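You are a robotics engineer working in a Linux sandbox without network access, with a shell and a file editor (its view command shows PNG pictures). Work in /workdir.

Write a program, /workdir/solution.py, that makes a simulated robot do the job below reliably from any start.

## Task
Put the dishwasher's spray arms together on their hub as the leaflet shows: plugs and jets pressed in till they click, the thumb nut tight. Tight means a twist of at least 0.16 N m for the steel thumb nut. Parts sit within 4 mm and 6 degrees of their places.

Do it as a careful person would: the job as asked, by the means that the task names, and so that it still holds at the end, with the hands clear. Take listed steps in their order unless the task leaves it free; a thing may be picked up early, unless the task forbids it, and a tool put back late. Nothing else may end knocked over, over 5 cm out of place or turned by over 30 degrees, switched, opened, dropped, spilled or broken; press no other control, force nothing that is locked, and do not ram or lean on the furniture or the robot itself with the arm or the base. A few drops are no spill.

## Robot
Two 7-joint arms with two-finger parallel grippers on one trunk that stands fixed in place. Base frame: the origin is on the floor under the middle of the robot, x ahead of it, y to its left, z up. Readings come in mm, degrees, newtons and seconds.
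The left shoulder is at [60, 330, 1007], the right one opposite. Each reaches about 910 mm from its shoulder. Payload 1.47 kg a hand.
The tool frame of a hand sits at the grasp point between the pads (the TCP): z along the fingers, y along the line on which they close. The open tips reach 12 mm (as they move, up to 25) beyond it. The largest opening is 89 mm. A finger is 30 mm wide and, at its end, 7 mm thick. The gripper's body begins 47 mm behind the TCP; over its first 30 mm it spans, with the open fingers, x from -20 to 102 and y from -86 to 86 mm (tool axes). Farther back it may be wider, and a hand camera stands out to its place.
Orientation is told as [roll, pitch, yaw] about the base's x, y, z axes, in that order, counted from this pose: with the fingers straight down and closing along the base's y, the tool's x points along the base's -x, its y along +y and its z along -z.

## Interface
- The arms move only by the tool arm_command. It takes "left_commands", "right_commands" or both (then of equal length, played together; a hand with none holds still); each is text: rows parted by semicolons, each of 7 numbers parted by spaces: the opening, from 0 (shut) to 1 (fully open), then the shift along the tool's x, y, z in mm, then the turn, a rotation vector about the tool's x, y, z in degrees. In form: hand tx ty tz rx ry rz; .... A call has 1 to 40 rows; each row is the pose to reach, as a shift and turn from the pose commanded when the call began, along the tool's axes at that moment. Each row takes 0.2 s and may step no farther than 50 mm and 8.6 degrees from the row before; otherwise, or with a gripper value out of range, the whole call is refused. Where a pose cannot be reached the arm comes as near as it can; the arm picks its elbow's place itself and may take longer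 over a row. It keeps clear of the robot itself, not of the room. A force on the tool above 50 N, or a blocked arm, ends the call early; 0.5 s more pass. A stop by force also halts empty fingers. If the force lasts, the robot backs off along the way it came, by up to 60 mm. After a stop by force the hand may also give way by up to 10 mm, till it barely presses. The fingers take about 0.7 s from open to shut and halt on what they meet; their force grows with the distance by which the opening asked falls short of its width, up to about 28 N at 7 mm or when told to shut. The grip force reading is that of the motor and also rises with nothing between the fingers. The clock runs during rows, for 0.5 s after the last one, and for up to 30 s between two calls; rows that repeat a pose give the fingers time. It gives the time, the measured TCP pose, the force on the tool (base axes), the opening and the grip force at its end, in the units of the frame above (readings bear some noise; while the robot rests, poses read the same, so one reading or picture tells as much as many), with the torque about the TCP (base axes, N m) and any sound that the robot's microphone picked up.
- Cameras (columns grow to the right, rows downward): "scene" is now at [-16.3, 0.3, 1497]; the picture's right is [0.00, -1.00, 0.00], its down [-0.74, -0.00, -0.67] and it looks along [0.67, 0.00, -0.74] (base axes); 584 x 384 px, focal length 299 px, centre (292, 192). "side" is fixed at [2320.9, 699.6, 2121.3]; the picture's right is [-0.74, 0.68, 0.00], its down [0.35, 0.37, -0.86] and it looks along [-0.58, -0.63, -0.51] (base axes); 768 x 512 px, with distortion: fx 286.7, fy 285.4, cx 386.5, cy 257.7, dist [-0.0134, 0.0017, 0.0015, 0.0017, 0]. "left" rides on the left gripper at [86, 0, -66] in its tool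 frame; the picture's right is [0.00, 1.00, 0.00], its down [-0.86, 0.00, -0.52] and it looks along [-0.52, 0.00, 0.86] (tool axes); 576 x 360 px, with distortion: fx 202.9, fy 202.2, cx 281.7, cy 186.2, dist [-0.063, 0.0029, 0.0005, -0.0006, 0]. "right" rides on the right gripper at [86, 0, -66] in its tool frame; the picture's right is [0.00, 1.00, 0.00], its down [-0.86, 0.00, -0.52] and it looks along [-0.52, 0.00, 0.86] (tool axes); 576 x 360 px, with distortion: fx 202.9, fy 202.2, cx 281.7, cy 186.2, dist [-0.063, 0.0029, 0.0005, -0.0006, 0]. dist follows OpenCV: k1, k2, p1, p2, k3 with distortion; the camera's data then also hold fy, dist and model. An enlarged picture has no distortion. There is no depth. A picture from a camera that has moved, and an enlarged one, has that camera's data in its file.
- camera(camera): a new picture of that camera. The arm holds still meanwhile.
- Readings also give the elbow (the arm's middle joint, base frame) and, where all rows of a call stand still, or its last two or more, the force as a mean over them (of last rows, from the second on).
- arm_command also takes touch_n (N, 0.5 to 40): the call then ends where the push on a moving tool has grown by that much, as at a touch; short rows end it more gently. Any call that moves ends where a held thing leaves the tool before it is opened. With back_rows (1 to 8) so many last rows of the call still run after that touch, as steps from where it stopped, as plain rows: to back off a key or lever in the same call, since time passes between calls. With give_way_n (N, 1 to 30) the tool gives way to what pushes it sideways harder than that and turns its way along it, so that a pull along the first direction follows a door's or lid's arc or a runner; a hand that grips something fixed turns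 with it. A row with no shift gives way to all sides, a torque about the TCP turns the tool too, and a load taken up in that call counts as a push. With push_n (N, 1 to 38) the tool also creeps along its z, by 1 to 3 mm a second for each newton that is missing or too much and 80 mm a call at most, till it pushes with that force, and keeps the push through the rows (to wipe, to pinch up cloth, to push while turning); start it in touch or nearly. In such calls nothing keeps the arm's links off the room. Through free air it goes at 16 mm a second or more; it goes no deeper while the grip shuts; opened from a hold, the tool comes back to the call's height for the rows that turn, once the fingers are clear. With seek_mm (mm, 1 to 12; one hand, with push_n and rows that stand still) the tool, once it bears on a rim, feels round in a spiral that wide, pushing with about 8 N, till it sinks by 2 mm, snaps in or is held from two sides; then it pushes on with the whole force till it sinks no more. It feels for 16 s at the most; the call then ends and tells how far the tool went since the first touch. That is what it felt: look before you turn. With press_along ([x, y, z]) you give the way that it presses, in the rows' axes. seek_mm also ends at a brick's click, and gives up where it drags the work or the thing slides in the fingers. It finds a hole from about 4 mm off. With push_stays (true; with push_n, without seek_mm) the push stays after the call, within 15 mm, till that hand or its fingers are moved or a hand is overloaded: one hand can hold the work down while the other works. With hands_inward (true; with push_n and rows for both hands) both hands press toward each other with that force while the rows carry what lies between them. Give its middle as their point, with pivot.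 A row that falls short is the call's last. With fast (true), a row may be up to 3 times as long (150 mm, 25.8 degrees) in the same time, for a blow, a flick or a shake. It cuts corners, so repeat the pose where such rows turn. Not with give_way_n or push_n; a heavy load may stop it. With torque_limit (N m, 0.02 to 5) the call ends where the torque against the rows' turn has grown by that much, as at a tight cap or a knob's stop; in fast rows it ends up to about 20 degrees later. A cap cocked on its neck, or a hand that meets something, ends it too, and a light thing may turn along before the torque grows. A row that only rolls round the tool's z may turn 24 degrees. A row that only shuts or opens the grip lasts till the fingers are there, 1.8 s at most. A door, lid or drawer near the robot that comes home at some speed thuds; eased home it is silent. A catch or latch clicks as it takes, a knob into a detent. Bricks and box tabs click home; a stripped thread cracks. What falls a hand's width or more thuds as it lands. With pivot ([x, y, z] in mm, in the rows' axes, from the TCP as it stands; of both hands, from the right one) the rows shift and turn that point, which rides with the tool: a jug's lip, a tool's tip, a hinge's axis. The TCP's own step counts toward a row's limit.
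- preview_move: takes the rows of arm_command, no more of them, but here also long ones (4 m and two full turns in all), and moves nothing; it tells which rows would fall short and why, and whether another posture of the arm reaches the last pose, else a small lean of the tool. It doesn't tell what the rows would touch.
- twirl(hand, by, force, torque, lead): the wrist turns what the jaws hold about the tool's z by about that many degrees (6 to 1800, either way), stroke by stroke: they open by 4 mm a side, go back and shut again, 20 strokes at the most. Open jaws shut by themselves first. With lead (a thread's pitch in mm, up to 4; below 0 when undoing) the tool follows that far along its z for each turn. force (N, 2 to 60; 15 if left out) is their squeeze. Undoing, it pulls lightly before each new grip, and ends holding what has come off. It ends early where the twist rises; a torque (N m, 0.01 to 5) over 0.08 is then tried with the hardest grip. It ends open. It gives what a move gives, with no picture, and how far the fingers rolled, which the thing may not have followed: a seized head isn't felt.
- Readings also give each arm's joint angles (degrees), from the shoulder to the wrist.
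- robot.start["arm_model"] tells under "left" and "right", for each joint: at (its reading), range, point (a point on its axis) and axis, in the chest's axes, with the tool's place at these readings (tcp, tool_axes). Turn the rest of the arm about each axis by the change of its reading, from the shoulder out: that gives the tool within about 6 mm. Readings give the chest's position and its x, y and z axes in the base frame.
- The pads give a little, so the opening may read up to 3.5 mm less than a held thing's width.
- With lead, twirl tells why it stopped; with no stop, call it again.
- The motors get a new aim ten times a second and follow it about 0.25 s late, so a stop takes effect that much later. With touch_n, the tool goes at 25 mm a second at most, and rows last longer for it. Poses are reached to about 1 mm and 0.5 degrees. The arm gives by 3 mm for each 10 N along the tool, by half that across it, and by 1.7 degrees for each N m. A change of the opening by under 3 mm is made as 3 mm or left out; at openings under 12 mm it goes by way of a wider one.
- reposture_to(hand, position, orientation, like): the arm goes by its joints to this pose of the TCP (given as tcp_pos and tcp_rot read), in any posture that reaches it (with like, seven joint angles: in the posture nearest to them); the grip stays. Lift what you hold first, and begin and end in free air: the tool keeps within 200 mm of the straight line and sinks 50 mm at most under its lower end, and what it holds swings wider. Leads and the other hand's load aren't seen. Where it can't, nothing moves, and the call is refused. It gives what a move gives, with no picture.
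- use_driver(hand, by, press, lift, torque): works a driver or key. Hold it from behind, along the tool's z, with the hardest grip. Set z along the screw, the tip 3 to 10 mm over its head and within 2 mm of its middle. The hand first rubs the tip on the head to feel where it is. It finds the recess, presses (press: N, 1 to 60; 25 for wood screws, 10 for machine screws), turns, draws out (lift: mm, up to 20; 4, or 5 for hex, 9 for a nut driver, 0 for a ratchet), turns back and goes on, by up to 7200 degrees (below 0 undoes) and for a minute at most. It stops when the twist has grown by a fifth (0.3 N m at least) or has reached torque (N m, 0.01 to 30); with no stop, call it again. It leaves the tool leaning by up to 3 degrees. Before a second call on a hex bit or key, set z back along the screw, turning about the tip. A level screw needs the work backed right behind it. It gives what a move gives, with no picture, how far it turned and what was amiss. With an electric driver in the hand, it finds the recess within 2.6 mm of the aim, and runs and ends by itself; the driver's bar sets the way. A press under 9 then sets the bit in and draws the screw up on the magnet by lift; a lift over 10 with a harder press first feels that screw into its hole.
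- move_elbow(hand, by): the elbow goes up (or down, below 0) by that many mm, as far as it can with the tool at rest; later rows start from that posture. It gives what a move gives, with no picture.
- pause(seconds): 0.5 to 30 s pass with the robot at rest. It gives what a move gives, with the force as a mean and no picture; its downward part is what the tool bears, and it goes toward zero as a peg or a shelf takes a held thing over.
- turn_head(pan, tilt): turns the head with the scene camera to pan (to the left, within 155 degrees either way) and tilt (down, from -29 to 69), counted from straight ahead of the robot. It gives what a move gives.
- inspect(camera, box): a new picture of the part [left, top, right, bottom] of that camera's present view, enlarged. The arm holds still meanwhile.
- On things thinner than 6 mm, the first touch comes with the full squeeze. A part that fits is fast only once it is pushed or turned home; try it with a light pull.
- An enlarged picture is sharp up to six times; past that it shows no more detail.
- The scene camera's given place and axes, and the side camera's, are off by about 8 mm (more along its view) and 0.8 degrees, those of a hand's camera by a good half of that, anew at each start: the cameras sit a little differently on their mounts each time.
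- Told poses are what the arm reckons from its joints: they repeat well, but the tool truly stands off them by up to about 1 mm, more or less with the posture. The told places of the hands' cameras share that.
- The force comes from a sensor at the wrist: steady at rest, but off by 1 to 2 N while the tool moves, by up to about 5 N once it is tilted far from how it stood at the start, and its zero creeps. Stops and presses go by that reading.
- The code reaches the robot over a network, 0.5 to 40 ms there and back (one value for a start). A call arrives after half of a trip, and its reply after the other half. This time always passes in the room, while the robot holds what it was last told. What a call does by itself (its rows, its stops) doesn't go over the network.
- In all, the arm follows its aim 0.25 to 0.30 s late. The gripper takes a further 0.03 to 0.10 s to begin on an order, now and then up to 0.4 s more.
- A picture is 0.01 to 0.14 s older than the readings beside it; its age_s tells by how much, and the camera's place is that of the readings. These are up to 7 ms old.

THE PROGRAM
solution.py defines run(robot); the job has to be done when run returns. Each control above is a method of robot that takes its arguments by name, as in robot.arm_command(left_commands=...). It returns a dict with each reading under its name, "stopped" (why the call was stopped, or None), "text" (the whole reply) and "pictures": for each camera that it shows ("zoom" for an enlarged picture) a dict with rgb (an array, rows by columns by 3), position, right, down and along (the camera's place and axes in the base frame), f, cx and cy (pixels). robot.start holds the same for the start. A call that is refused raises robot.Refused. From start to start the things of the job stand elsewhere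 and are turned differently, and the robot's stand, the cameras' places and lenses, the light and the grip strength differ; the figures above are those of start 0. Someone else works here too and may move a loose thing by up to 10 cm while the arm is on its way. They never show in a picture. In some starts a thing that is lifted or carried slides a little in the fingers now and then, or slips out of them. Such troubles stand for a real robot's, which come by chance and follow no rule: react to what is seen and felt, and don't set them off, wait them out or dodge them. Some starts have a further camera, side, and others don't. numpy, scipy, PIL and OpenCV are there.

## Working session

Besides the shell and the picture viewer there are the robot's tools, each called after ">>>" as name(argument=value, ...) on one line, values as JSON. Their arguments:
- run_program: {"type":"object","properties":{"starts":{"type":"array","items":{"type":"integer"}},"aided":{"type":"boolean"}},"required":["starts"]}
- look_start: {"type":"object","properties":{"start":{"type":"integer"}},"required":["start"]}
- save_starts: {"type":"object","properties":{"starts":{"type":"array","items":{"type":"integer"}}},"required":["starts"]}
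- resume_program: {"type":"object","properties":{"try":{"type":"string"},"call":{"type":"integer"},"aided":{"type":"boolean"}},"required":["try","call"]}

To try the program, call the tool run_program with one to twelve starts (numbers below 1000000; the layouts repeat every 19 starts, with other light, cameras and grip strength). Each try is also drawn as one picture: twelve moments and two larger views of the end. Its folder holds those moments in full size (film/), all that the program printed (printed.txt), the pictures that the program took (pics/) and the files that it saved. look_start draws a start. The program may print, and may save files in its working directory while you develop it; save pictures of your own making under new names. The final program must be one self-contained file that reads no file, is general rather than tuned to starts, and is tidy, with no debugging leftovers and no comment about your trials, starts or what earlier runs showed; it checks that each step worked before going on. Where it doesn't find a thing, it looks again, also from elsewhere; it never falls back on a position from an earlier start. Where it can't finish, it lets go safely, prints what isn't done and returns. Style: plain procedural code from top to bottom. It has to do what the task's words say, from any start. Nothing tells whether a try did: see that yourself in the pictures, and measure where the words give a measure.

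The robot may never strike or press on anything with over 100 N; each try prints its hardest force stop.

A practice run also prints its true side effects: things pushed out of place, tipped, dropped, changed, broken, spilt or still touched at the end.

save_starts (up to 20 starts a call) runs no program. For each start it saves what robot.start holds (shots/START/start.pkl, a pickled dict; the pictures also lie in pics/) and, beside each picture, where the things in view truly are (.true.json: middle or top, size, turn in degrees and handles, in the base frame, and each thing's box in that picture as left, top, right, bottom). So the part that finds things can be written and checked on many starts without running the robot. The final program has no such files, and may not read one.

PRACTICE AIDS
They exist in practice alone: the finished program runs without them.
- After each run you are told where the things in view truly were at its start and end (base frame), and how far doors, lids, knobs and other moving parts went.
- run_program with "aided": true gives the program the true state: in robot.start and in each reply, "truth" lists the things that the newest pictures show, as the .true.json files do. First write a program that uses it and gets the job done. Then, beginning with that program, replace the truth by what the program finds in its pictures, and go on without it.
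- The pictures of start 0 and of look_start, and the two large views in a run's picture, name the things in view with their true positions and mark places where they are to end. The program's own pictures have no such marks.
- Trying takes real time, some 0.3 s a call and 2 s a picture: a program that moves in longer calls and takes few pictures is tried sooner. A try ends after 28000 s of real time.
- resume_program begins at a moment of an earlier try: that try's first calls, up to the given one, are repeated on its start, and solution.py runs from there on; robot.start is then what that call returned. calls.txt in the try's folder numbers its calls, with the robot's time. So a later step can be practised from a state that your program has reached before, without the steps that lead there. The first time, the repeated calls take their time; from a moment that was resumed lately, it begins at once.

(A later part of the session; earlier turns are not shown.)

```bash
cd /workdir && cat src/40_see.py
```

```text
# ---------------------------------------------------------------- seeing

def note_lens(hand):
    """Keeps the hand camera's lens and its place on the tool."""
    picture = state['robot'].start['pictures'].get(hand) or call('camera', camera=hand)['pictures'][hand]
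    p, R = pose(hand)
    state['lens'][hand] = {
        'eye': (np.array(picture['position']) - p) @ R,
        'axes': np.array([picture['right'], picture['down'], picture['along']]) @ R,
        'f': picture['f'], 'centre': np.array([picture['cx'], picture['cy']]),
        'k1': picture.get('dist', [0.0])[0], 'size': np.array(picture['rgb'].shape[1::-1])}


def look(hand, at=None, half=None, into_hand=False):
    """An undistorted picture from the hand's camera: all of it, or some mm (half) round a point."""
    lens, (p, R) = state['lens'][hand], pose(hand)
    middle = extent = lens['size'] / 2
    if at is not None:
        d = lens['axes'] @ ((at - p) @ R - lens['eye'])
        flat = np.clip(d[:2] / max(d[2], 30.0), -1.6, 1.6)
        extent = extent * np.clip(half * lens['f'] / max(d[2], 30.0) / extent[1], 1 / 6, 1)
        middle = np.clip(lens['centre'] + lens['f'] * flat * (1 + lens['k1'] * flat @ flat),
                         extent, lens['size'] - extent)
    box = [int(round(v)) for v in (*(middle - extent), *(middle + extent))]
    view = make_view(call('inspect', camera=hand, box=box)['pictures']['zoom'], state['correction'][hand])
    if not into_hand:
        block_hand(view, p, R, float(reading(hand, 'gripper_width')))
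        held = state['held'][hand]
        for part in placed(SHAPES[held['name']], p + R @ held['p'], R @ held['R']) if held else []:
            foot, axis, length, radius = part
            points = outline([(foot - 1.5 * axis, axis, length + 3, radius + 1.5)], view['eye'], (), 4)[0]
            block_out(view, points[(points - view['eye']) @ view['axes'][2] > 10])
    return view


def lookouts(hand):
    """Takes the hand to one place after another from which its camera overlooks the table."""
    for x, y, z, toward in ((570, 200, 1010, 0), (640, 30, 1000, -20), (620, 380, 1000, 0), (700, 200, 980, -10)):
        travel(hand, np.array([x, y * SIDE[hand], z], float), leaning(toward * SIDE[hand], 33),
               None if state['held'][hand] else 88.8)
        yield look(hand)


def colour_mask(view, kind):
    """Where the picture shows the green of the trays, the colour of a jet or the black of a plug."""
    r, g, b = cv2.split(cv2.GaussianBlur(np.asarray(view['rgb'], np.float32), (0, 0), 1.0) + 4)
    if kind == 'tray':
        return (g > 1.25 * r) & (g > 1.1 * b)
    if kind == 'blue jet':
        return (b > 1.6 * r) & (b > 1.25 * g)
    if kind == 'yellow jet':
        return (g > 1.55 * b) & (r > 0.95 * g) & (r < 1.9 * g)
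    bright = np.maximum(np.maximum(r, g), b)
    return bright < 0.62 * cv2.medianBlur(np.minimum(bright, 255).astype(np.uint8), 61)


def on_table(point):
    return 420 < point[0] < 915 and abs(point[1]) < 600


def candidates(view, name, table):
    """Places in a wide picture where the middle of a part may be, the likeliest first."""
    found = []
    if name == 'plug' or 'jet' in name:
        mask = (colour_mask(view, name) & (view['free'] > 0)).astype(np.uint8)
        if name == 'plug':
            mask = cv2.morphologyEx(cv2.morphologyEx(mask, cv2.MORPH_CLOSE, np.ones((5, 5))),
                                    cv2.MORPH_OPEN, np.ones((6, 6)))
        _, _, stats, centres = cv2.connectedComponentsWithStats(mask)
        for area, centre in zip(stats[1:, cv2.CC_STAT_AREA], centres[1:]):
            point = sight_point(view, centre + 0.5, table + 17)
            ratio = area * pixel_size(view, point) ** 2 / (0.85 * WIDTH[name] * HEIGHT[name])
            if 0.15 < ratio < 4:
                found.append((-abs(np.log(ratio)), point))
    else:
        shape = SHAPES[name] if name == 'hub' else SHAPES[name][:2]
        foot = table + (0 if name == 'hub' else TRAY_FLOOR)
        for x in range(480, 900, 120):
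            for y in range(-540, 600, 120):
                places, scores = sweep(view, shape, np.array([x, y, foot]), np.eye(3), 62.5, 2.5)
                peaks = (scores > 0.12) & (scores == cv2.dilate(scores, np.ones((11, 11))))
                found += zip(scores[peaks], places[peaks] + HEIGHT.get(name, 0) / 2 * Z)
    chosen = []
    for _, point in sorted(found, key=lambda item: -item[0]):
        if on_table(point) and all(np.linalg.norm(point - other) > 20 for other in chosen):
            chosen.append(point)
    return chosen


def floor_under(view, point, table):
    """The height of what a part stands on: a tray's floor where green lies round it, else the table."""
    around = np.array([point + 30 * heading(a) for a in range(0, 360, 10)])
    around[:, 2] = table
    pixels = project(view, around)
    green = sample(colour_mask(view, 'tray').astype(np.float32) * view['free'], pixels).sum()
    return table + TRAY_FLOOR * (green > 0.3 * sample(view['free'], pixels).sum())


def resting_poses(name, middle, floor):
    """The ways in which a part can rest at a place: a list of poses for each."""
    half = HEIGHT[name] / 2
    ways = [(0, half + (2 if 'jet' in name else 0), [0])]
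    if name == 'plug' or 'jet' in name:
        ways += [(90, WIDTH[name] / 2, range(0, 360, 15)), (180, half, [0])]
    for tilt, height, yaws in ways:
        turns = [turn(Z, yaw) @ turn(Y, tilt) for yaw in yaws]
        yield [(level(middle) + (floor + height) * Z - half * R[:, 2], R) for R in turns]


def colour_share(view, name, p, R):
    """How much of what should be the part has its colour."""
    points = np.array([p + R @ [0, 0, h * HEIGHT[name]] for h in (0.5, 0.6, 0.7)])
    spread = np.array([a * view['axes'][0] + b * view['axes'][1] for a in (-1, 0, 1) for b in (-1, 0, 1)])
    pixels = project(view, (points[:, None] + 0.22 * WIDTH[name] * spread).reshape(-1, 3))
    return sample(colour_mask(view, name).astype(np.float32), pixels).mean()


def best_yaw(view, shape, p, yaws, screens=()):
    return likeliest(view, shape, [(p, turn(Z, yaw)) for yaw in yaws], 0, 2.5, screens)[0][1]


def examine(hand, name, middle, reach):
    """Takes a close look for a loose part round a place. Gives (quality, p, R)."""
    shape, arm = SHAPES[name], 'arm' in name
    view = look(hand, middle, WIDTH[name] * 0.7 + reach + 8)
    if not in_picture(view, np.array([middle + WIDTH[name] / 2 * heading(a) for a in range(0, 360, 45)])).all():
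        return 0.0, middle, np.eye(3)
    floor = floor_under(view, middle, state['table'][hand])
    core = shape[:2] if arm else shape
    quality, p, R = best(fit(view, core, p, R, [3, 3, state['doubt'][hand], 0, 0, 8 * (len(poses) > 1)])
                         for poses in resting_poses(name, middle, floor)
                         for p, R in likeliest(view, core, poses, reach, 1.0 if 'jet' in name else 1.5)[:10])
    if 'jet' in name and colour_share(view, name, p, R) < 0.4:
        return 0.0, p, R
    if arm and quality > 0.4:
        view = look(hand, p + TUBE_HEIGHT * Z, 200)
        R = best_yaw(view, shape, p, np.arange(-180, 0, 1.0))
        whole, _, R = fit(view, shape, p, R, [1.5, 1.5, 1, 0, 0, 2])
        quality = min(quality, 2 * whole)
    return quality, p, R


def middle_of(name, p, R):
    return p + HEIGHT[name] / 2 * R[:, 2]


def search(hand, name):
    """Looks the table over, from several places if need be, for a loose part. Gives its pose."""
    results = [(0.0,)]
    for view in lookouts(hand):
        for guess in candidates(view, name, state['table'][hand])[:4]:
            results.append(examine(hand, name, guess, 14))
            if results[-1][0] > (0.56 if name == 'plug' or 'jet' in name else 0.46):
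                return results[-1][1:]
    if best(results)[0] > 0.4:
        return best(results)[1:]
    raise Trouble(f'no {name} was found')


def find_table(hand, name):
    """A first measure of the table's height, from how large a part of known size looks."""
    for view in lookouts(hand):
        results = [(0.0,)]
        for guess in candidates(view, name, state['table'][hand])[:3]:
            close, ray = look(hand, guess, 60), (guess - view['eye']) / (guess[2] - view['eye'][2])
            poses = [(guess + ray * up - HEIGHT[name] / 2 * Z, np.eye(3)) for up in range(-60, 61, 6)]
            results += [fit(close, SHAPES[name][:2], p, R, [4, 4, 8, 0, 0, 0])
                        for p, R in likeliest(close, SHAPES[name][:2], poses, 12, 1.5)[:2]]
        if best(results)[0] > 0.5:
            return best(results)[1]
    raise Trouble(f'no {name} was found')


def calibrate(hand, name):
    """Views one part from several sides, to learn how the camera really sits and how high the table is."""
    park(OTHER[hand])
    state['correction'][hand] = np.zeros(6)
    p = find_table(hand, name)
    top, lens, sightings = HEIGHT[name] * Z, state['lens'][hand], []
    circles = [drum(0, 0, part[3]) for part in SHAPES[name][:2]]
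    point, toward = p + top, radial(hand, p)
    for yaw, lean, roll, distance in ((0, 22, 0, 280), (0, 12, 35, 210), (0, -14, 0, 210), (0, 12, -35, 210),
                                      (-60, 15, 0, 200), (0, 22, 0, 200), (60, 15, 0, 200)):
        R = turn(Z, toward + yaw) @ turn(X, roll) @ leaning(0, lean)
        move(hand, point - R @ (distance * lens['axes'][2] + lens['eye']), R, hold=2)
        view = look(hand, point, 42)
        ray = view['axes'][2]
        found, _ = likeliest(view, circles, [(point + ray * d, np.eye(3)) for d in (-10, 0, 10)], 18, 1.5)[0]
        quality, found, _ = fit(view, circles, found, np.eye(3), [6, 6, 8, 0, 0, 0])
        if quality > 0.5:
            sightings.append((view['eye'], view['axes'], found))
    if len(sightings) < 6:
        raise Trouble(f'the {name} was lost from sight')
    correction, point, misfit = solve_mount(sightings)
    if misfit > 1.5:
        raise Trouble(f'the views of the {name} do not agree')
    state['correction'][hand], state['doubt'][hand] = correction, 1.0
    state['table'][hand] = point[2] - HEIGHT[name] - TRAY_FLOOR


def hub_at(hand):
    return level(state['hub']) + state['table'][hand] * Z


def see_hub(hand, near=None, reach=30):
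    """Measures where the hub stands and how its arms are turned. Tells whether it was seen."""
    p = hub_at(hand) if near is None else near
    core = list(SHAPES['hub'])
    for name in state['mounted']:
        core += placed(SHAPES[name][:2], SEAT[name] * Z, np.eye(3))
    view = look(hand, p + 70 * Z, 125 + reach)
    p, _ = likeliest(view, core, [(p, np.eye(3))], reach, 2.0)[0]
    quality, p, _ = fit(view, core, p, np.eye(3), [3, 3, 1, 0, 0, 0])
    if quality < 0.3:
        return False
    top = [part for part in core if part[0][2] + part[2] > 80]
    quality, p, _ = fit(look(hand, p + 120 * Z, 35), top, p, np.eye(3), [1.5, 1.5, 0.7, 0, 0, 0], span=1.5)
    if quality < 0.3:
        return False
    state['hub'] = p
    return True


def see_arms(hand):
    """Measures how the arms on the hub are turned."""
    if 'thick arm' not in state['mounted']:
        return
    hub = hub_at(hand)
    view = look(hand, hub + 90 * Z, 220)
    screens = placed(SHAPES['hub'], hub, np.eye(3))
    for name in ('thin arm', 'thick arm'):
        if name in state['mounted']:
            p, known = hub + SEAT[name] * Z, state['yaw'][name]
            R = best_yaw(view, SHAPES[name], p, known + np.arange(-90, 90, 1.0), screens)
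            _, _, R = fit(view, SHAPES[name], p, R, [1, 1, 1, 0, 0, 1.5], screens)
            state['yaw'][name] = wrap(bearing(R[:, 0]) + 60, 180) - 60
            screens = screens + placed(SHAPES[name], p, R)


def search_hub(hand):
    """Looks the table over for the hub. Gives the wide picture in which it was found."""
    for view in lookouts(hand):
        for guess in candidates(view, 'hub', state['table'][hand])[:3]:
            if see_hub(hand, guess, 10):
                return view
    raise Trouble('the hub was not found')


def see_held(hand):
    """Measures how the part sits in the fingers."""
    held, (p, R) = state['held'][hand], pose(hand)
    name = held['name']
    shape, middle = SHAPES[name], p + R @ middle_of(name, held['p'], held['R'])
    view = look(hand, middle, WIDTH[name] * 0.7 + 18, into_hand=True)
    across = np.cross(R[:, 1], middle - view['eye'])
    plane = across / np.linalg.norm(across), 0.15 * R[:, 1]
    expected = p + R @ held['p']
    poses = [(expected + slid * R[:, 2], R @ held['R']) for slid in (0, 5, 10)]
    fits = [fit(view, shape, q, Q, [2, 1, 2, 0, 2, 0], frame=R, span=1.5)
            for q, Q in likeliest(view, shape, poses, 12, 1.0, plane=plane)]
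    quality, q, Q = max(fits, key=lambda result: result[0] - 0.022 * np.linalg.norm(result[1] - expected))
    if quality < 0.25:
        raise Trouble(f'the {name} could not be made out in the fingers')
    held['p'], held['R'] = (q - p) @ R, R.T @ Q
```

```bash
cd /workdir && cat src/50_steps.py
```

```text
# ---------------------------------------------------------------- picking up and putting down

def grasp_for(hand, name, p, R, camera_side):
    """The tool's pose for gripping a part that lies at p and R."""
    width = WIDTH[name]
    if abs(R[2, 2]) < 0.5:
        axis = level(R[:, 2])
        for roll in (0, 10, -10, 20, -20, 30, -30):
            tool = turn(axis, roll) @ leaning(bearing(camera_side * axis), 0)
            tcp = p + (PLUG_STUB + 17) * axis - 14 * tool[:, 2]
            if slack(hand, tcp + 60 * Z, tool) > 10:
                break
        return tcp, tool
    if 'arm' in name:
        tool = leaning(wrap(bearing(R[:, 0]) + 80, 180) - 80, 25)
    else:
        tool = leaning(radial(hand, p) + (0, 40, -40, 75, -75)[state['bumps'] % 5], 40)
    return p + GRIP_HEIGHT[name] * Z - lowest_corner(tool, width) - 2 * level(tool[:, 2]), tool


def pick_up(hand, name, p, R, camera_side=1):
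    """Grips a loose part, looking at it again on the way down, and lifts it."""
    for height in (85, 85, 85, 35):
        tcp, tool = grasp_for(hand, name, p, R, camera_side)
        if height < 85 or np.linalg.norm(position(hand) - tcp - height * Z) > 10:
            travel(hand, tcp + height * Z, tool, WIDTH[name] + 18)
            quality, p, R = examine(hand, name, middle_of(name, p, R), 14 if height == 85 else 6)
            if quality < 0.35:
                raise Trouble(f'the {name} is not where it was')
    tcp, tool = grasp_for(hand, name, p, R, camera_side)
    state['opening'][hand] = WIDTH[name] + 10
    arrive(hand, tcp + 22 * Z, tool)
    note_free_force(hand)
    if move(hand, tcp, tool, step=4, touch_n=5):
        unload(hand)
        if position(hand)[2] > tcp[2] + 4:
            state['bumps'] += 1  # a round part is then tried from another side
            raise Trouble(f'the fingers met something on the way down to the {name}')
        shift(hand, 2 * Z)
    if abs(set_fingers(hand, 0) - WIDTH[name] + 0.5) > 3.5:
        set_fingers(hand, WIDTH[name] + 10)
        raise Trouble(f'the fingers did not close on the {name}')
    tcp, tool = pose(hand)
    state['held'][hand] = {'name': name, 'p': (p - tcp) @ tool * [1, 0, 1], 'R': tool.T @ R, 'side': camera_side}
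    state['taken at'][hand] = tcp, tool
    shift(hand, 25 * Z, step=6)
    see_held(hand)


def put_back(hand):
    """Sets the held part down where it was taken from."""
    p, R = state['taken at'][hand]
    park(OTHER[hand])
    travel(hand, p + 45 * Z, R)
    note_free_force(hand)
    move(hand, p - 6 * Z, R, step=3, touch_n=3)
    let_go(hand, 45 * Z)


def tool_for(hand, point, axis, tool):
    """The pose, near these tool axes, that puts the held part's origin at the point and its z along the axis."""
    held = state['held'][hand]
    swing = np.cross(tool @ held['R'][:, 2], axis)
    angle = np.degrees(np.arctan2(np.linalg.norm(swing), tool @ held['R'][:, 2] @ axis))
    tool = turn(swing / (np.linalg.norm(swing) + 1e-12), angle) @ tool
    return point - tool @ held['p'], tool


def held_origin(hand):
    p, R = pose(hand)
    return p + R @ state['held'][hand]['p']


def line_up(hand, point, axis, tool):
    """Brings the held part to a point, coming down the axis, with a last look at how it sits in the fingers."""
    creep(hand, *tool_for(hand, point, axis, tool), -axis, (22, 10))
    see_held(hand)
    creep(hand, *tool_for(hand, point, axis, tool), -axis, (6, 3, 0))


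def insert(hand, mouth, axis, tool, depth, stroke, force):
    """Pushes the held part down the axis into a mouth, by the stroke at most. Gives how far in it got.

    Where it is stopped short of the depth, on the rim, it is tried a little aside, all round."""
    line_up(hand, mouth + 3 * axis, axis, tool)
    note_free_force(hand)
    aside = 1.5 * (X if axis[2] > 0.5 else Z)
    for angle in (None, 0, 180, 120, 300, 240, 60):
        if angle is not None:
            creep(hand, *tool_for(hand, mouth + 3 * axis + turn(axis, angle) @ aside, axis, tool), -axis, (3, 0))
        shift(hand, -(stroke + 3) * axis, step=2, touch_n=force)
        sunk = (mouth - held_origin(hand)) @ axis
        if sunk > depth:
            break
    unload(hand)
    return sunk


def let_go(hand, retreat, wider=16):
    unload(hand)
    set_fingers(hand, reading(hand, 'gripper_width') + wider)
    shift(hand, retreat, step=15)


# ---------------------------------------------------------------- the hub

def hub_in_reach():
    """Whether the right hand, which gets at the small parts, reaches both ends of an arm on the hub."""
    return np.linalg.norm(level(state['hub'] - SHOULDER['right'])) < state['hub range'] and 45 < state['hub'][1] < 150


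def place_for_hub(view):
    """The spot nearest the robot, in front of both hands, at which the hub stands clear of the trays."""
    mask = cv2.morphologyEx(colour_mask(view, 'tray').astype(np.uint8), cv2.MORPH_OPEN, np.ones((3, 3)))
    trays = []
    for contour in cv2.findContours(mask, cv2.RETR_EXTERNAL, cv2.CHAIN_APPROX_SIMPLE)[0]:
        rim = np.float32([sight_point(view, pixel + 0.5, state['table']['left'] + 14)[:2] for pixel in contour[:, 0]])
        if cv2.contourArea(rim) > 4000 and on_table(rim.mean(0)):
            trays.append(cv2.boxPoints(cv2.minAreaRect(rim)))
    spots = [np.array([x, y, 0.0]) for x in range(720, 800, 2) for y in range(60, 140, 5)
             if all(cv2.pointPolygonTest(tray, (x, y), True) < -HUB_RADIUS - 9 for tray in trays)]
    if not spots:
        raise Trouble('there is no room for the hub')
    return min(spots, key=lambda spot: np.linalg.norm(level(spot - SHOULDER['right'])) + 0.8 * abs(spot[1] - 90))


def lose_hub(what):
    state['hub known'] = False
    raise Trouble(f'{what} is not where it was')


def grip_hub(hand):
    """Grips the hub by its spindle, or by the thin arm's boss. Gives the TCP from the hub's foot and the way out."""
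    width, height = (36, 112) if 'thin arm' in state['mounted'] else (16, 90 if 'thick arm' in state['mounted'] else 52)
    hub = hub_at(hand)
    tool = leaning(radial(hand, hub), 40 if np.linalg.norm(level(hub - SHOULDER[hand])) < 820 else 52)
    grip = height * Z - lowest_corner(tool, width) - 4 * level(tool[:, 2])
    way_out = (110 + max(90 - height, 0)) * Z - 70 * level(tool[:, 2])
    travel(hand, hub + grip + way_out, tool, width + 30)
    if not see_hub(hand):
        lose_hub('the hub')
    hub = hub_at(hand)
    note_free_force(hand)
    if (move(hand, hub + grip + 0.35 * way_out, tool, step=8, touch_n=6)
            or move(hand, hub + grip, tool, step=5, touch_n=6) or abs(set_fingers(hand, 0) - width) > 4):
        let_go(hand, way_out, 30)
        lose_hub('the hub')
    return grip, way_out


def fetch_hub():
    """Finds the hub and, unless it stands well, slides it to where both hands can work on it."""
    park('right')
    goal = place_for_hub(search_hub('left'))
    state['hub range'] = max(np.linalg.norm(level(goal - SHOULDER['right'])) + 8, 815)
    for _ in range(3):
        if hub_in_reach():
            break
        grip, way_out = grip_hub('left')
        hub = state['hub']
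        corner = np.array([goal[0], hub[1], 0] if goal[0] > hub[0] else [hub[0], goal[1], 0])
        for spot, tolerance in ((corner, 15), (goal, 3)):
            for _ in range(6):
                lack = level(spot + grip - position('left'))
                if np.linalg.norm(lack) < tolerance or shift('left', lack, step=8):
                    break
        let_go('left', way_out, 30)
        if not see_hub('left', level(goal) + state['table']['left'] * Z):
            lose_hub('the hub')
    if not hub_in_reach():
        raise Trouble('the hub could not be brought into reach')
    state['hub known'] = True
    if 'thick arm' in state['mounted']:
        survey_hub('left')


def confirm_hub(hand):
    """Measures the hub from where the hand is; if it has been moved, it will have to be fetched again."""
    if not (see_hub(hand) and hub_in_reach()):
        lose_hub('the hub')


def survey_hub(hand):
    """Looks down on the hub and measures where it stands and how its arms are turned."""
    hub = hub_at(hand)
    toward = radial(hand, hub)
    travel(hand, hub + 225 * Z - 95 * heading(toward), leaning(toward, 42))
    confirm_hub(hand)
    see_arms(hand)


def turn_arm(name, yaw):
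    """Swings an arm on the hub to a yaw, with the left hand's fingers astride it."""
    if name == 'thin arm':
        radius, width = 135, 12
    else:
        radius, width = (226, 34) if 'thin arm' in state['mounted'] else (170, 31)
    centre = hub_at('left') + (SEAT[name] + HEIGHT[name] / 2) * Z
    poses = []
    for angle in np.linspace(state['yaw'][name], yaw, 2 + min(int(abs(yaw - state['yaw'][name]) / 1.5), 36)):
        roll = turn(heading(angle), 20 + max(-95 - min(yaw, state['yaw'][name]), 0))
        tool = roll @ leaning(angle, 25)
        poses.append((centre - radius * heading(angle) - roll @ (7 * Z) - lowest_corner(tool, width), tool))
    park('right')
    p, R = poses[0]
    travel('left', p - 70 * R[:, 2], R, width + 18)
    if move('left', p, R, step=6, touch_n=4):
        shift('left', -70 * R[:, 2])
        lose_hub(f'the {name}')
    set_fingers('left', width + 2)
    follow('left', poses[1:] + poses[-1:] * 2)
    set_fingers('left', width + 14)
    shift('left', -70 * poses[-1][1][:, 2], step=12)
    survey_hub('left')


def working_yaw():
    """Square to the right arm's reach, an arm on the hub has both ends equally near."""
    return radial('right', state['hub']) - 90


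def prepare(hand, arm=None):
    """Sees to it that the hub stands well, the arm to be worked on lies well and the other hand is out of the way."""
    if not state['hub known']:
        if state['held']['left']:
            put_back('left')
        fetch_hub()
    if arm and not state['held']['left'] and abs(state['yaw'][arm] - working_yaw()) > 7:
        turn_arm(arm, working_yaw())
    park(OTHER[hand])


def take(hand, name):
    """Finds a part and picks it up, unless the hand holds it already."""
    if state['held'][hand]:
        return
    p, R = search(hand, name)
    if 'arm' in name:
        state.setdefault('lay', wrap(bearing(R[:, 0]) + 90, 180) - 90)
    if name == 'plug':
        end = max(state['open ends'], key=lambda end: end * -R[1, 2])
        pick_up(hand, name, p, R, -end)
    else:
        pick_up(hand, name, p, R)


# ---------------------------------------------------------------- the leaflet's steps

def over_stud(hand, name, tool):
    """Brings the held part near the stud and measures the hub from there. Gives the top of the stud."""
    p, R = tool_for(hand, hub_at(hand) + (STUD_TOP + 28) * Z, Z, tool)
    aside = 45 * R[:, 1] if 'arm' in name else 0
    travel(hand, p - 50 * heading(bearing(R[:, 2])) + aside, R)
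    confirm_hub(hand)
    return hub_at(hand) + STUD_TOP * Z


def thread_on(hand, name):
    """Slides the ring or an arm down the spindle and lets it go."""
    take(hand, name)
    yaw = state['yaw'].get('thick arm', working_yaw())
    tool = leaning(radial(hand, state['hub']), 40) if name == 'ring' else leaning(yaw, 25)
    # The spindle would meet the gripper's body before the ring is quite down; it slides the rest by itself.
    stroke = STUD_TOP - SEAT[name] - (10 if name == 'ring' else 0)
    top = over_stud(hand, name, tool)
    sunk = insert(hand, top, Z, tool, 24, stroke, 7)
    if sunk < 24:
        rise(hand)
        raise Trouble(f'the {name} did not go onto the spindle')
    if sunk < stroke - 5:  # it rubbed on the spindle and has been eased off it
        shift(hand, (sunk - stroke) * Z, step=2, touch_n=7)
        unload(hand)
    if not shift(hand, 9 * tool[:, 1], step=2, touch_n=3):
        rise(hand)
        lose_hub('the spindle')
    let_go(hand, 30 * Z - 40 * tool[:, 2])
    state['mounted'].append(name)
    state['yaw'][name] = yaw


def mount(hand, name):
    """Puts the ring or an arm on the hub and checks that it lies on its seat."""
    prepare(hand, 'thick arm' if name == 'thin arm' else None)
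    if name not in state['mounted']:
        thread_on(hand, name)
    survey_hub(hand)
    p = hub_at(hand) + SEAT[name] * Z
    view = look(hand, p + HEIGHT[name] * Z, 40)
    quality, q, _ = fit(view, SHAPES[name][:2], p, np.eye(3), [2, 2, 4, 0, 0, 0],
                        placed(SHAPES['hub'], hub_at(hand), np.eye(3)))
    if quality < 0.3 or abs(q[2] - p[2]) > 4:
        raise Trouble(f'the {name} does not sit on the hub')


def outward(end):
    """The direction from the hub to the thick arm's right (1) or left (-1) end."""
    return end * heading(state['yaw']['thick arm'])


def mouth_at(hand, end):
    return hub_at(hand) + (SEAT['thick arm'] + TUBE_HEIGHT) * Z + TUBE_END * outward(end)


def see_end(hand, end):
    """Measures an end of the thick arm and notes whether it is open. Gives the middle of its mouth."""
    hub = mouth_at(hand, 0)
    view = look(hand, mouth_at(hand, end), 60)
    turns = [turn(Z, bearing(outward(end)) + a) @ turn(Y, 90) for a in np.arange(-12, 12.1, 1.0)]
    brightness = np.asarray(view['rgb'], np.float32).max(2)
    for plugged, shape in ((True, PLUGGED_END), (False, OPEN_END)):
        guesses = likeliest(view, shape, [(hub + TUBE_END * R[:, 2], R) for R in turns], 6 if plugged else 3, 1.5)
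        quality, p, R = best(fit(view, shape, p, R, [2, 2, 1, 0, 0, 0.5], span=2.0) for p, R in guesses)
        patch = p + np.array([[0, across, along] for across in range(-10, 11, 5) for along in (-3, 0, 3)]) @ R.T
        beyond, steel = (np.median(sample(brightness, project(view, patch + along * R[:, 2]))) for along in (9, -30))
        if quality > 0.4 and (beyond < 0.55 * steel or not plugged):
            state['open ends'] = state['open ends'] - {end} if plugged else state['open ends'] | {end}
            state['yaw']['thick arm'] = bearing(end * (p - hub))
            return p
    lose_hub('the end of the thick arm')


def plug_tool():
    """Tool axes for holding a plug at either end: leaning over from the right arm's side, the camera to the left."""
    return turn(outward(1), 43) @ leaning(bearing(outward(-1)), 0)


def start_plug():
    """Sticks a plug into an open end of the thick arm."""
    prepare('right', 'thick arm')
    take('right', 'plug')
    end = -state['held']['right']['side']
    p, R = tool_for('right', mouth_at('right', end), outward(end), plug_tool())
    travel('right', p - 65 * R[:, 2] - 45 * R[:, 0], R)
    mouth = see_end('right', end)
    if end not in state['open ends']:
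        put_back('right')
        raise Trouble('that end has its plug already')
    out = outward(end)
    p, R = tool_for('right', mouth + 25 * out, out, plug_tool())
    arrive('right', p - 50 * R[:, 2], R)
    if not 6.5 < insert('right', mouth, out, plug_tool(), 6.5, 23, 5) < 20:
        shift('right', 35 * out, step=8)
        raise Trouble('the plug did not go into the tube')
    let_go('right', -65 * R[:, 2])
    state['open ends'] -= {end}


def fit_plugs():
    """Sticks both plugs in and presses them home, one hand against the other, so that the hub isn't pushed away."""
    while state['open ends']:
        start_plug()
    if not state['hub known']:
        prepare('left', 'thick arm')
    for hand in HANDS:
        end = -SIDE[hand]
        out = outward(end)
        if hand == 'left':
            tool = leaning(bearing(-out), 25)
        else:
            tool = turn(out, 45) @ turn(np.cross(Z, out), 6) @ leaning(bearing(-out), 0)
        corner = max((tool @ [x, 0, tip_length(0) - 0.5] for x in (-15, 15)), key=lambda c: -c @ out)
        travel(hand, mouth_at(hand, end) + 54 * out - corner - 75 * tool[:, 2], tool, 40)
        back = see_end(hand, end) + 19 * out
        if state['open ends']:
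            raise Trouble('a plug is not in its tube')
        set_fingers(hand, 0)
        creep(hand, back - corner - 2 * Z + 6 * out, tool, -out, (20, 8, 0))
    touched = [shift(hand, 15 * outward(SIDE[hand]), step=2, touch_n=3) for hand in HANDS]
    for force in (18, 26, 32, 38) if all(touched) else ():
        # The right arm, at full stretch, is the softer one and has farther to go for the same force.
        p, R = pose('right')
        both_follow({'right': [(p + 3 * outward(-1), R)] * 10, 'left': [pose('left')] * 10},
                    push_n=force, hands_inward=True)
        if state['clicks'] >= 2:
            break
    both_follow({hand: [(position(hand) + k * outward(-SIDE[hand]), pose(hand)[1]) for k in range(8, 65, 8)]
                 for hand in HANDS})
    for hand in HANDS:
        shift(hand, -60 * pose(hand)[1][:, 2])
        park(hand)
    if not all(touched):
        lose_hub('a plug')
    if state['clicks'] < 2:
        raise Trouble('a plug did not click')


def socket_at(hand, at):
    return hub_at(hand) + (SEAT['thin arm'] + SOCKET_TOP) * Z + at * heading(state['yaw']['thin arm'])


def see_socket(hand, at, name):
    """Measures a socket of the thin arm and notes whether its jet is in it. Gives the middle of its mouth."""
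    hub = socket_at(hand, 0)
    view = look(hand, socket_at(hand, at) + 5 * Z, 40)
    turns = np.degrees(np.arange(-24, 25, 4) / abs(at)) + state['yaw']['thin arm']
    for filled, shape in ((True, FILLED_SOCKET), (False, EMPTY_SOCKET)):
        guesses = likeliest(view, shape, [(hub + at * heading(yaw), np.eye(3)) for yaw in turns], 4, 0.7)
        quality, p, R = best(fit(view, shape, p, R, [2, 2, 1, 0, 0, 0], span=1.0) for p, R in guesses[:5])
        if quality > 0.45 and (not filled or colour_share(view, name, p - 8 * Z, R) > 0.4):
            state['filled'] = state['filled'] | {at} if filled else state['filled'] - {at}
            state['yaw']['thin arm'] = bearing((p - hub) * at)
            return p
    lose_hub('a socket of the thin arm')


def start_jet(name, at):
    """Sticks a jet into the socket that lies so far along the thin arm."""
    take('right', name)
    toward = radial('right', socket_at('right', at))
    tool = leaning(toward, 40)
    travel('right', *tool_for('right', socket_at('right', at) + 35 * Z - 40 * heading(toward), Z, tool))
    mouth = see_socket('right', at, name)
    if at in state['filled']:
        put_back('right')
        return
    depth = 3 + abs(at) / 24  # the arm tips a little under the touch
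    if not depth < insert('right', mouth, Z, tool, depth, 23, 4) < 20:
        shift('right', 30 * Z, step=8)
        raise Trouble(f'the {name} did not go into its socket')
    let_go('right', 32 * Z)
    state['filled'] |= {at}


def press_jet(hand, name, at, force):
    """Presses on a jet's top with shut fingers."""
    mouth = socket_at(hand, at)
    tool = leaning(radial(hand, mouth), np.clip(0.13 * (np.linalg.norm(level(mouth - SHOULDER[hand])) - 490), 15, 40))
    travel(hand, mouth + 34 * Z - lowest_corner(tool, 0), tool, 32)
    mouth = see_socket(hand, at, name)
    if at not in state['filled']:
        raise Trouble(f'the {name} is not in its socket')
    set_fingers(hand, 0)
    creep(hand, mouth + 21 * Z - lowest_corner(tool, 0), tool, -Z, (4, 0))
    note_free_force(hand)
    if shift(hand, -20 * Z, step=2, touch_n=4):
        # The arm gives outward under the load; aimed a little inward, the fingertips stay on the jet.
        shift(hand, (1.5 * force + 10) * turn(tool[:, 1], -11) @ -Z, step=2, touch_n=force)
    unload(hand)
    shift(hand, 22 * Z, step=8)


def press_jet_braced(name, at):
    """Presses an outer jet as hard as need be, while the other hand holds the hub down against tipping."""
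    hand = 'right' if at > 0 else 'left'
    holder = OTHER[hand]
    park(hand)
    _, way_out = grip_hub(holder)
    follow(holder, [pose(holder)] * 6, push_n=12, press_along=(-Z @ pose(holder)[1]).tolist(), push_stays=True)
    try:
        press_jet(hand, name, at, 38)
    finally:
        park(hand)
        let_go(holder, way_out, 30)


def fit_jet(name, at):
    """Puts a jet into its socket and presses it, harder and harder, till it clicks."""
    prepare('right', 'thin arm')
    if at not in state['filled']:
        start_jet(name, at)
    for force in (21, 28, 38):
        if force > 30 and abs(at) > HUB_RADIUS:
            press_jet_braced(name, at)
        else:
            press_jet('right', name, at, force)
        if state['clicks']:
            return
    raise Trouble(f'the {name} did not click')


def nut_pose(angle):
    """The right hand's pose for gripping the nut on the stud, swung round it by an angle."""
    tool = leaning(radial('right', state['nut']) + angle, 40)
    return state['nut'] + GRIP_HEIGHT['nut'] * Z - lowest_corner(tool, WIDTH['nut']) - 2 * level(tool[:, 2]), tool


def regrip_nut(angle):
    """Swings the open fingers round the nut and shuts them on it. Gives the twist that is read with them open."""
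    now = wrap(bearing(pose('right')[1][:, 2]) - radial('right', state['nut']))
    poses = [nut_pose(a) for a in np.linspace(now, angle, 2 + int(abs(angle - now) / 7))[1:]]
    follow('right', poses + poses[-1:] * 2)
    note_free_force('right')
    free_twist = twist_on_nut()
    if abs(set_fingers('right', 0) - WIDTH['nut']) > 4:
        set_fingers('right', 48)
        lose_hub('the nut')
    return free_twist


def twist_on_nut():
    """The torque with which the right hand turns the nut home, as the wrist reads it."""
    lever = (position('right') - state['nut']) / 1000
    return (reading('right', 'torque') + np.cross(lever, reading('right', 'ft_force')))[2]


def turn_nut(degrees, sink, **options):
    """Turns the gripped nut clockwise while sinking by some mm. Tells whether the hand was stopped."""
    (p, R), axis = pose('right'), state['nut']
    poses = [(axis + turn(Z, -degrees * k) @ (p - axis) - sink * k * Z, turn(Z, -degrees * k) @ R)
             for k in np.linspace(0, 1, 2 + int(degrees / 5.5))[1:]]
    return follow('right', poses + poses[-1:] * 2, **options)


def release_nut(sunk):
    """Opens the fingers. The load that they lose tells which way the nut's axis was off."""
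    load = reading('right', 'ft_force')
    set_fingers('right', 48)
    state['nut'] = state['nut'] + np.clip(0.06 * level(load - reading('right', 'ft_force')), -0.4, 0.4)
    state['nut'][2] = max(state['nut'][2] - sunk, state['table']['right'] + SEAT['nut'])


def start_nut():
    """Sets the nut on the stud and gives it a first turn."""
    take('right', 'nut')
    tool = leaning(radial('right', state['hub']) + 30, 40)
    line_up('right', over_stud('right', 'nut', tool) + 3 * Z, Z, tool)
    if not shift('right', -12 * Z, step=1.5, touch_n=3):
        rise('right')
        lose_hub('the stud')
    state['nut'] = held_origin('right')
    turn_nut(70, 2.0)
    release_nut(0)
    state['mounted'].append('nut')


def return_to_nut():
    """Brings the fingers back round a nut that was left on the stud."""
    survey_hub('right')
    state['nut'] = level(state['hub']) + state['nut'][2] * Z
    p, R = nut_pose(0)
    travel('right', p + 45 * Z, R, 48)
    move('right', p, R, step=5, touch_n=6)
    width = set_fingers('right', 0)
    set_fingers('right', 48)
    if abs(width - WIDTH['nut']) > 4:
        state['mounted'].remove('nut')
        raise Trouble('the nut is not on the stud')


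def tighten_nut():
    """Turns the nut on in small steps. Tells whether the twist came to well over what is asked."""
    free_twist, twist = regrip_nut(15), 0
    for _ in range(16):
        turn_nut(1.5, 0)
        twist = max(twist, twist_on_nut() - free_twist)
        if twist > 2 * TIGHT:
            break
    release_nut(0)
    return twist > 1.4 * TIGHT


def screw_nut():
    """Turns the nut down the stud, nearly a quarter turn at a time, till it is tight."""
    prepare('right')
    if 'nut' not in state['mounted']:
        start_nut()
    else:
        return_to_nut()
    for _ in range(45):
        regrip_nut(40)
        stopped = turn_nut(80, PITCH * 80 / 360, torque_limit=1.5 * TIGHT)
        release_nut(PITCH * 80 / 360)
        if stopped and tighten_nut():
            shift('right', 50 * Z)
            return
    regrip_nut(0)
    height = position('right')[2]
    if not shift('right', 20 * Z, step=2, touch_n=4) and position('right')[2] > height + 15:
        p, R = pose('right')
        state['held']['right'] = {'name': 'nut', 'p': (state['nut'] + 20 * Z - p) @ R, 'R': R.T}
        state['mounted'].remove('nut')
    raise Trouble('the nut did not get tight')


def square_arms():
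    """Lays the arms on the hub in line with each other, as the leaflet draws them."""
    prepare('left')
    survey_hub('left')
    for name in ('thick arm', 'thin arm') * 2:
        yaw = state['lay'] if name == 'thick arm' else state['yaw']['thick arm']
        if abs(state['yaw'][name] - yaw) > 2:
            turn_arm(name, yaw)
    if abs(state['yaw']['thin arm'] - state['yaw']['thick arm']) > 3:
        raise Trouble('the arms are not in line')


def attempt(what, step, *arguments):
    """Tries a step several times. Tells whether it worked."""
    state['clicks'] = state['bumps'] = 0
    for _ in range(7):
        try:
            for hand in HANDS:
                if not state['held'][hand] and not state['opening'][hand] and reading(hand, 'gripper_width') > 3:
                    let_go(hand, 40 * Z)
            step(*arguments)
            return True
        except (Trouble, state['robot'].Refused) as trouble:
            print(f'{what}: {trouble}')
    return False


def fresh_state(robot):
    state.update({'robot': robot, 'readings': dict(robot.start), 'clicks': 0, 'lens': {}, 'taken at': {},
                  'opening': dict.fromkeys(HANDS, 88.8), 'held': dict.fromkeys(HANDS),
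                  'free force': dict.fromkeys(HANDS, np.zeros(3)), 'correction': dict.fromkeys(HANDS, np.zeros(6)),
                  'table': dict.fromkeys(HANDS, 740.0), 'doubt': dict.fromkeys(HANDS, 6.0),
                  'hub known': False, 'mounted': [], 'yaw': {}, 'open ends': {1, -1}, 'filled': set()})


def get_ready():
    for hand in HANDS:
        note_lens(hand)
    for hand in HANDS:
        reposture(hand, np.array([500.0, 300.0 * SIDE[hand], 980.0]), leaning(0, 15))


def clear_hands():
    for hand in HANDS:
        if state['held'][hand]:
            put_back(hand)
        park(hand)


def run(robot):
    fresh_state(robot)
    steps = [('getting ready', get_ready),
             ('checking the right camera', calibrate, 'right', 'ring'),
             ('checking the left camera', calibrate, 'left', 'thick arm'),
             ('the bearing ring', mount, 'right', 'ring'),
             ('the thick arm', mount, 'left', 'thick arm'),
             ('the plugs', fit_plugs),
             ('the thin arm', mount, 'left', 'thin arm'),
             ('the right blue jet', fit_jet, 'blue jet', 170),
             ('the left blue jet', fit_jet, 'blue jet', -170),
             ('the right yellow jet', fit_jet, 'yellow jet', 80),
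             ('the left yellow jet', fit_jet, 'yellow jet', -80),
             ('the thumb nut', screw_nut),
             ('lining the arms up', square_arms)]
    for index, step in enumerate(steps):
        if not attempt(*step):
            print('Not done: ' + ', '.join(step[0] for step in steps[index:]))
            break
    attempt('clearing the hands', clear_hands)
```

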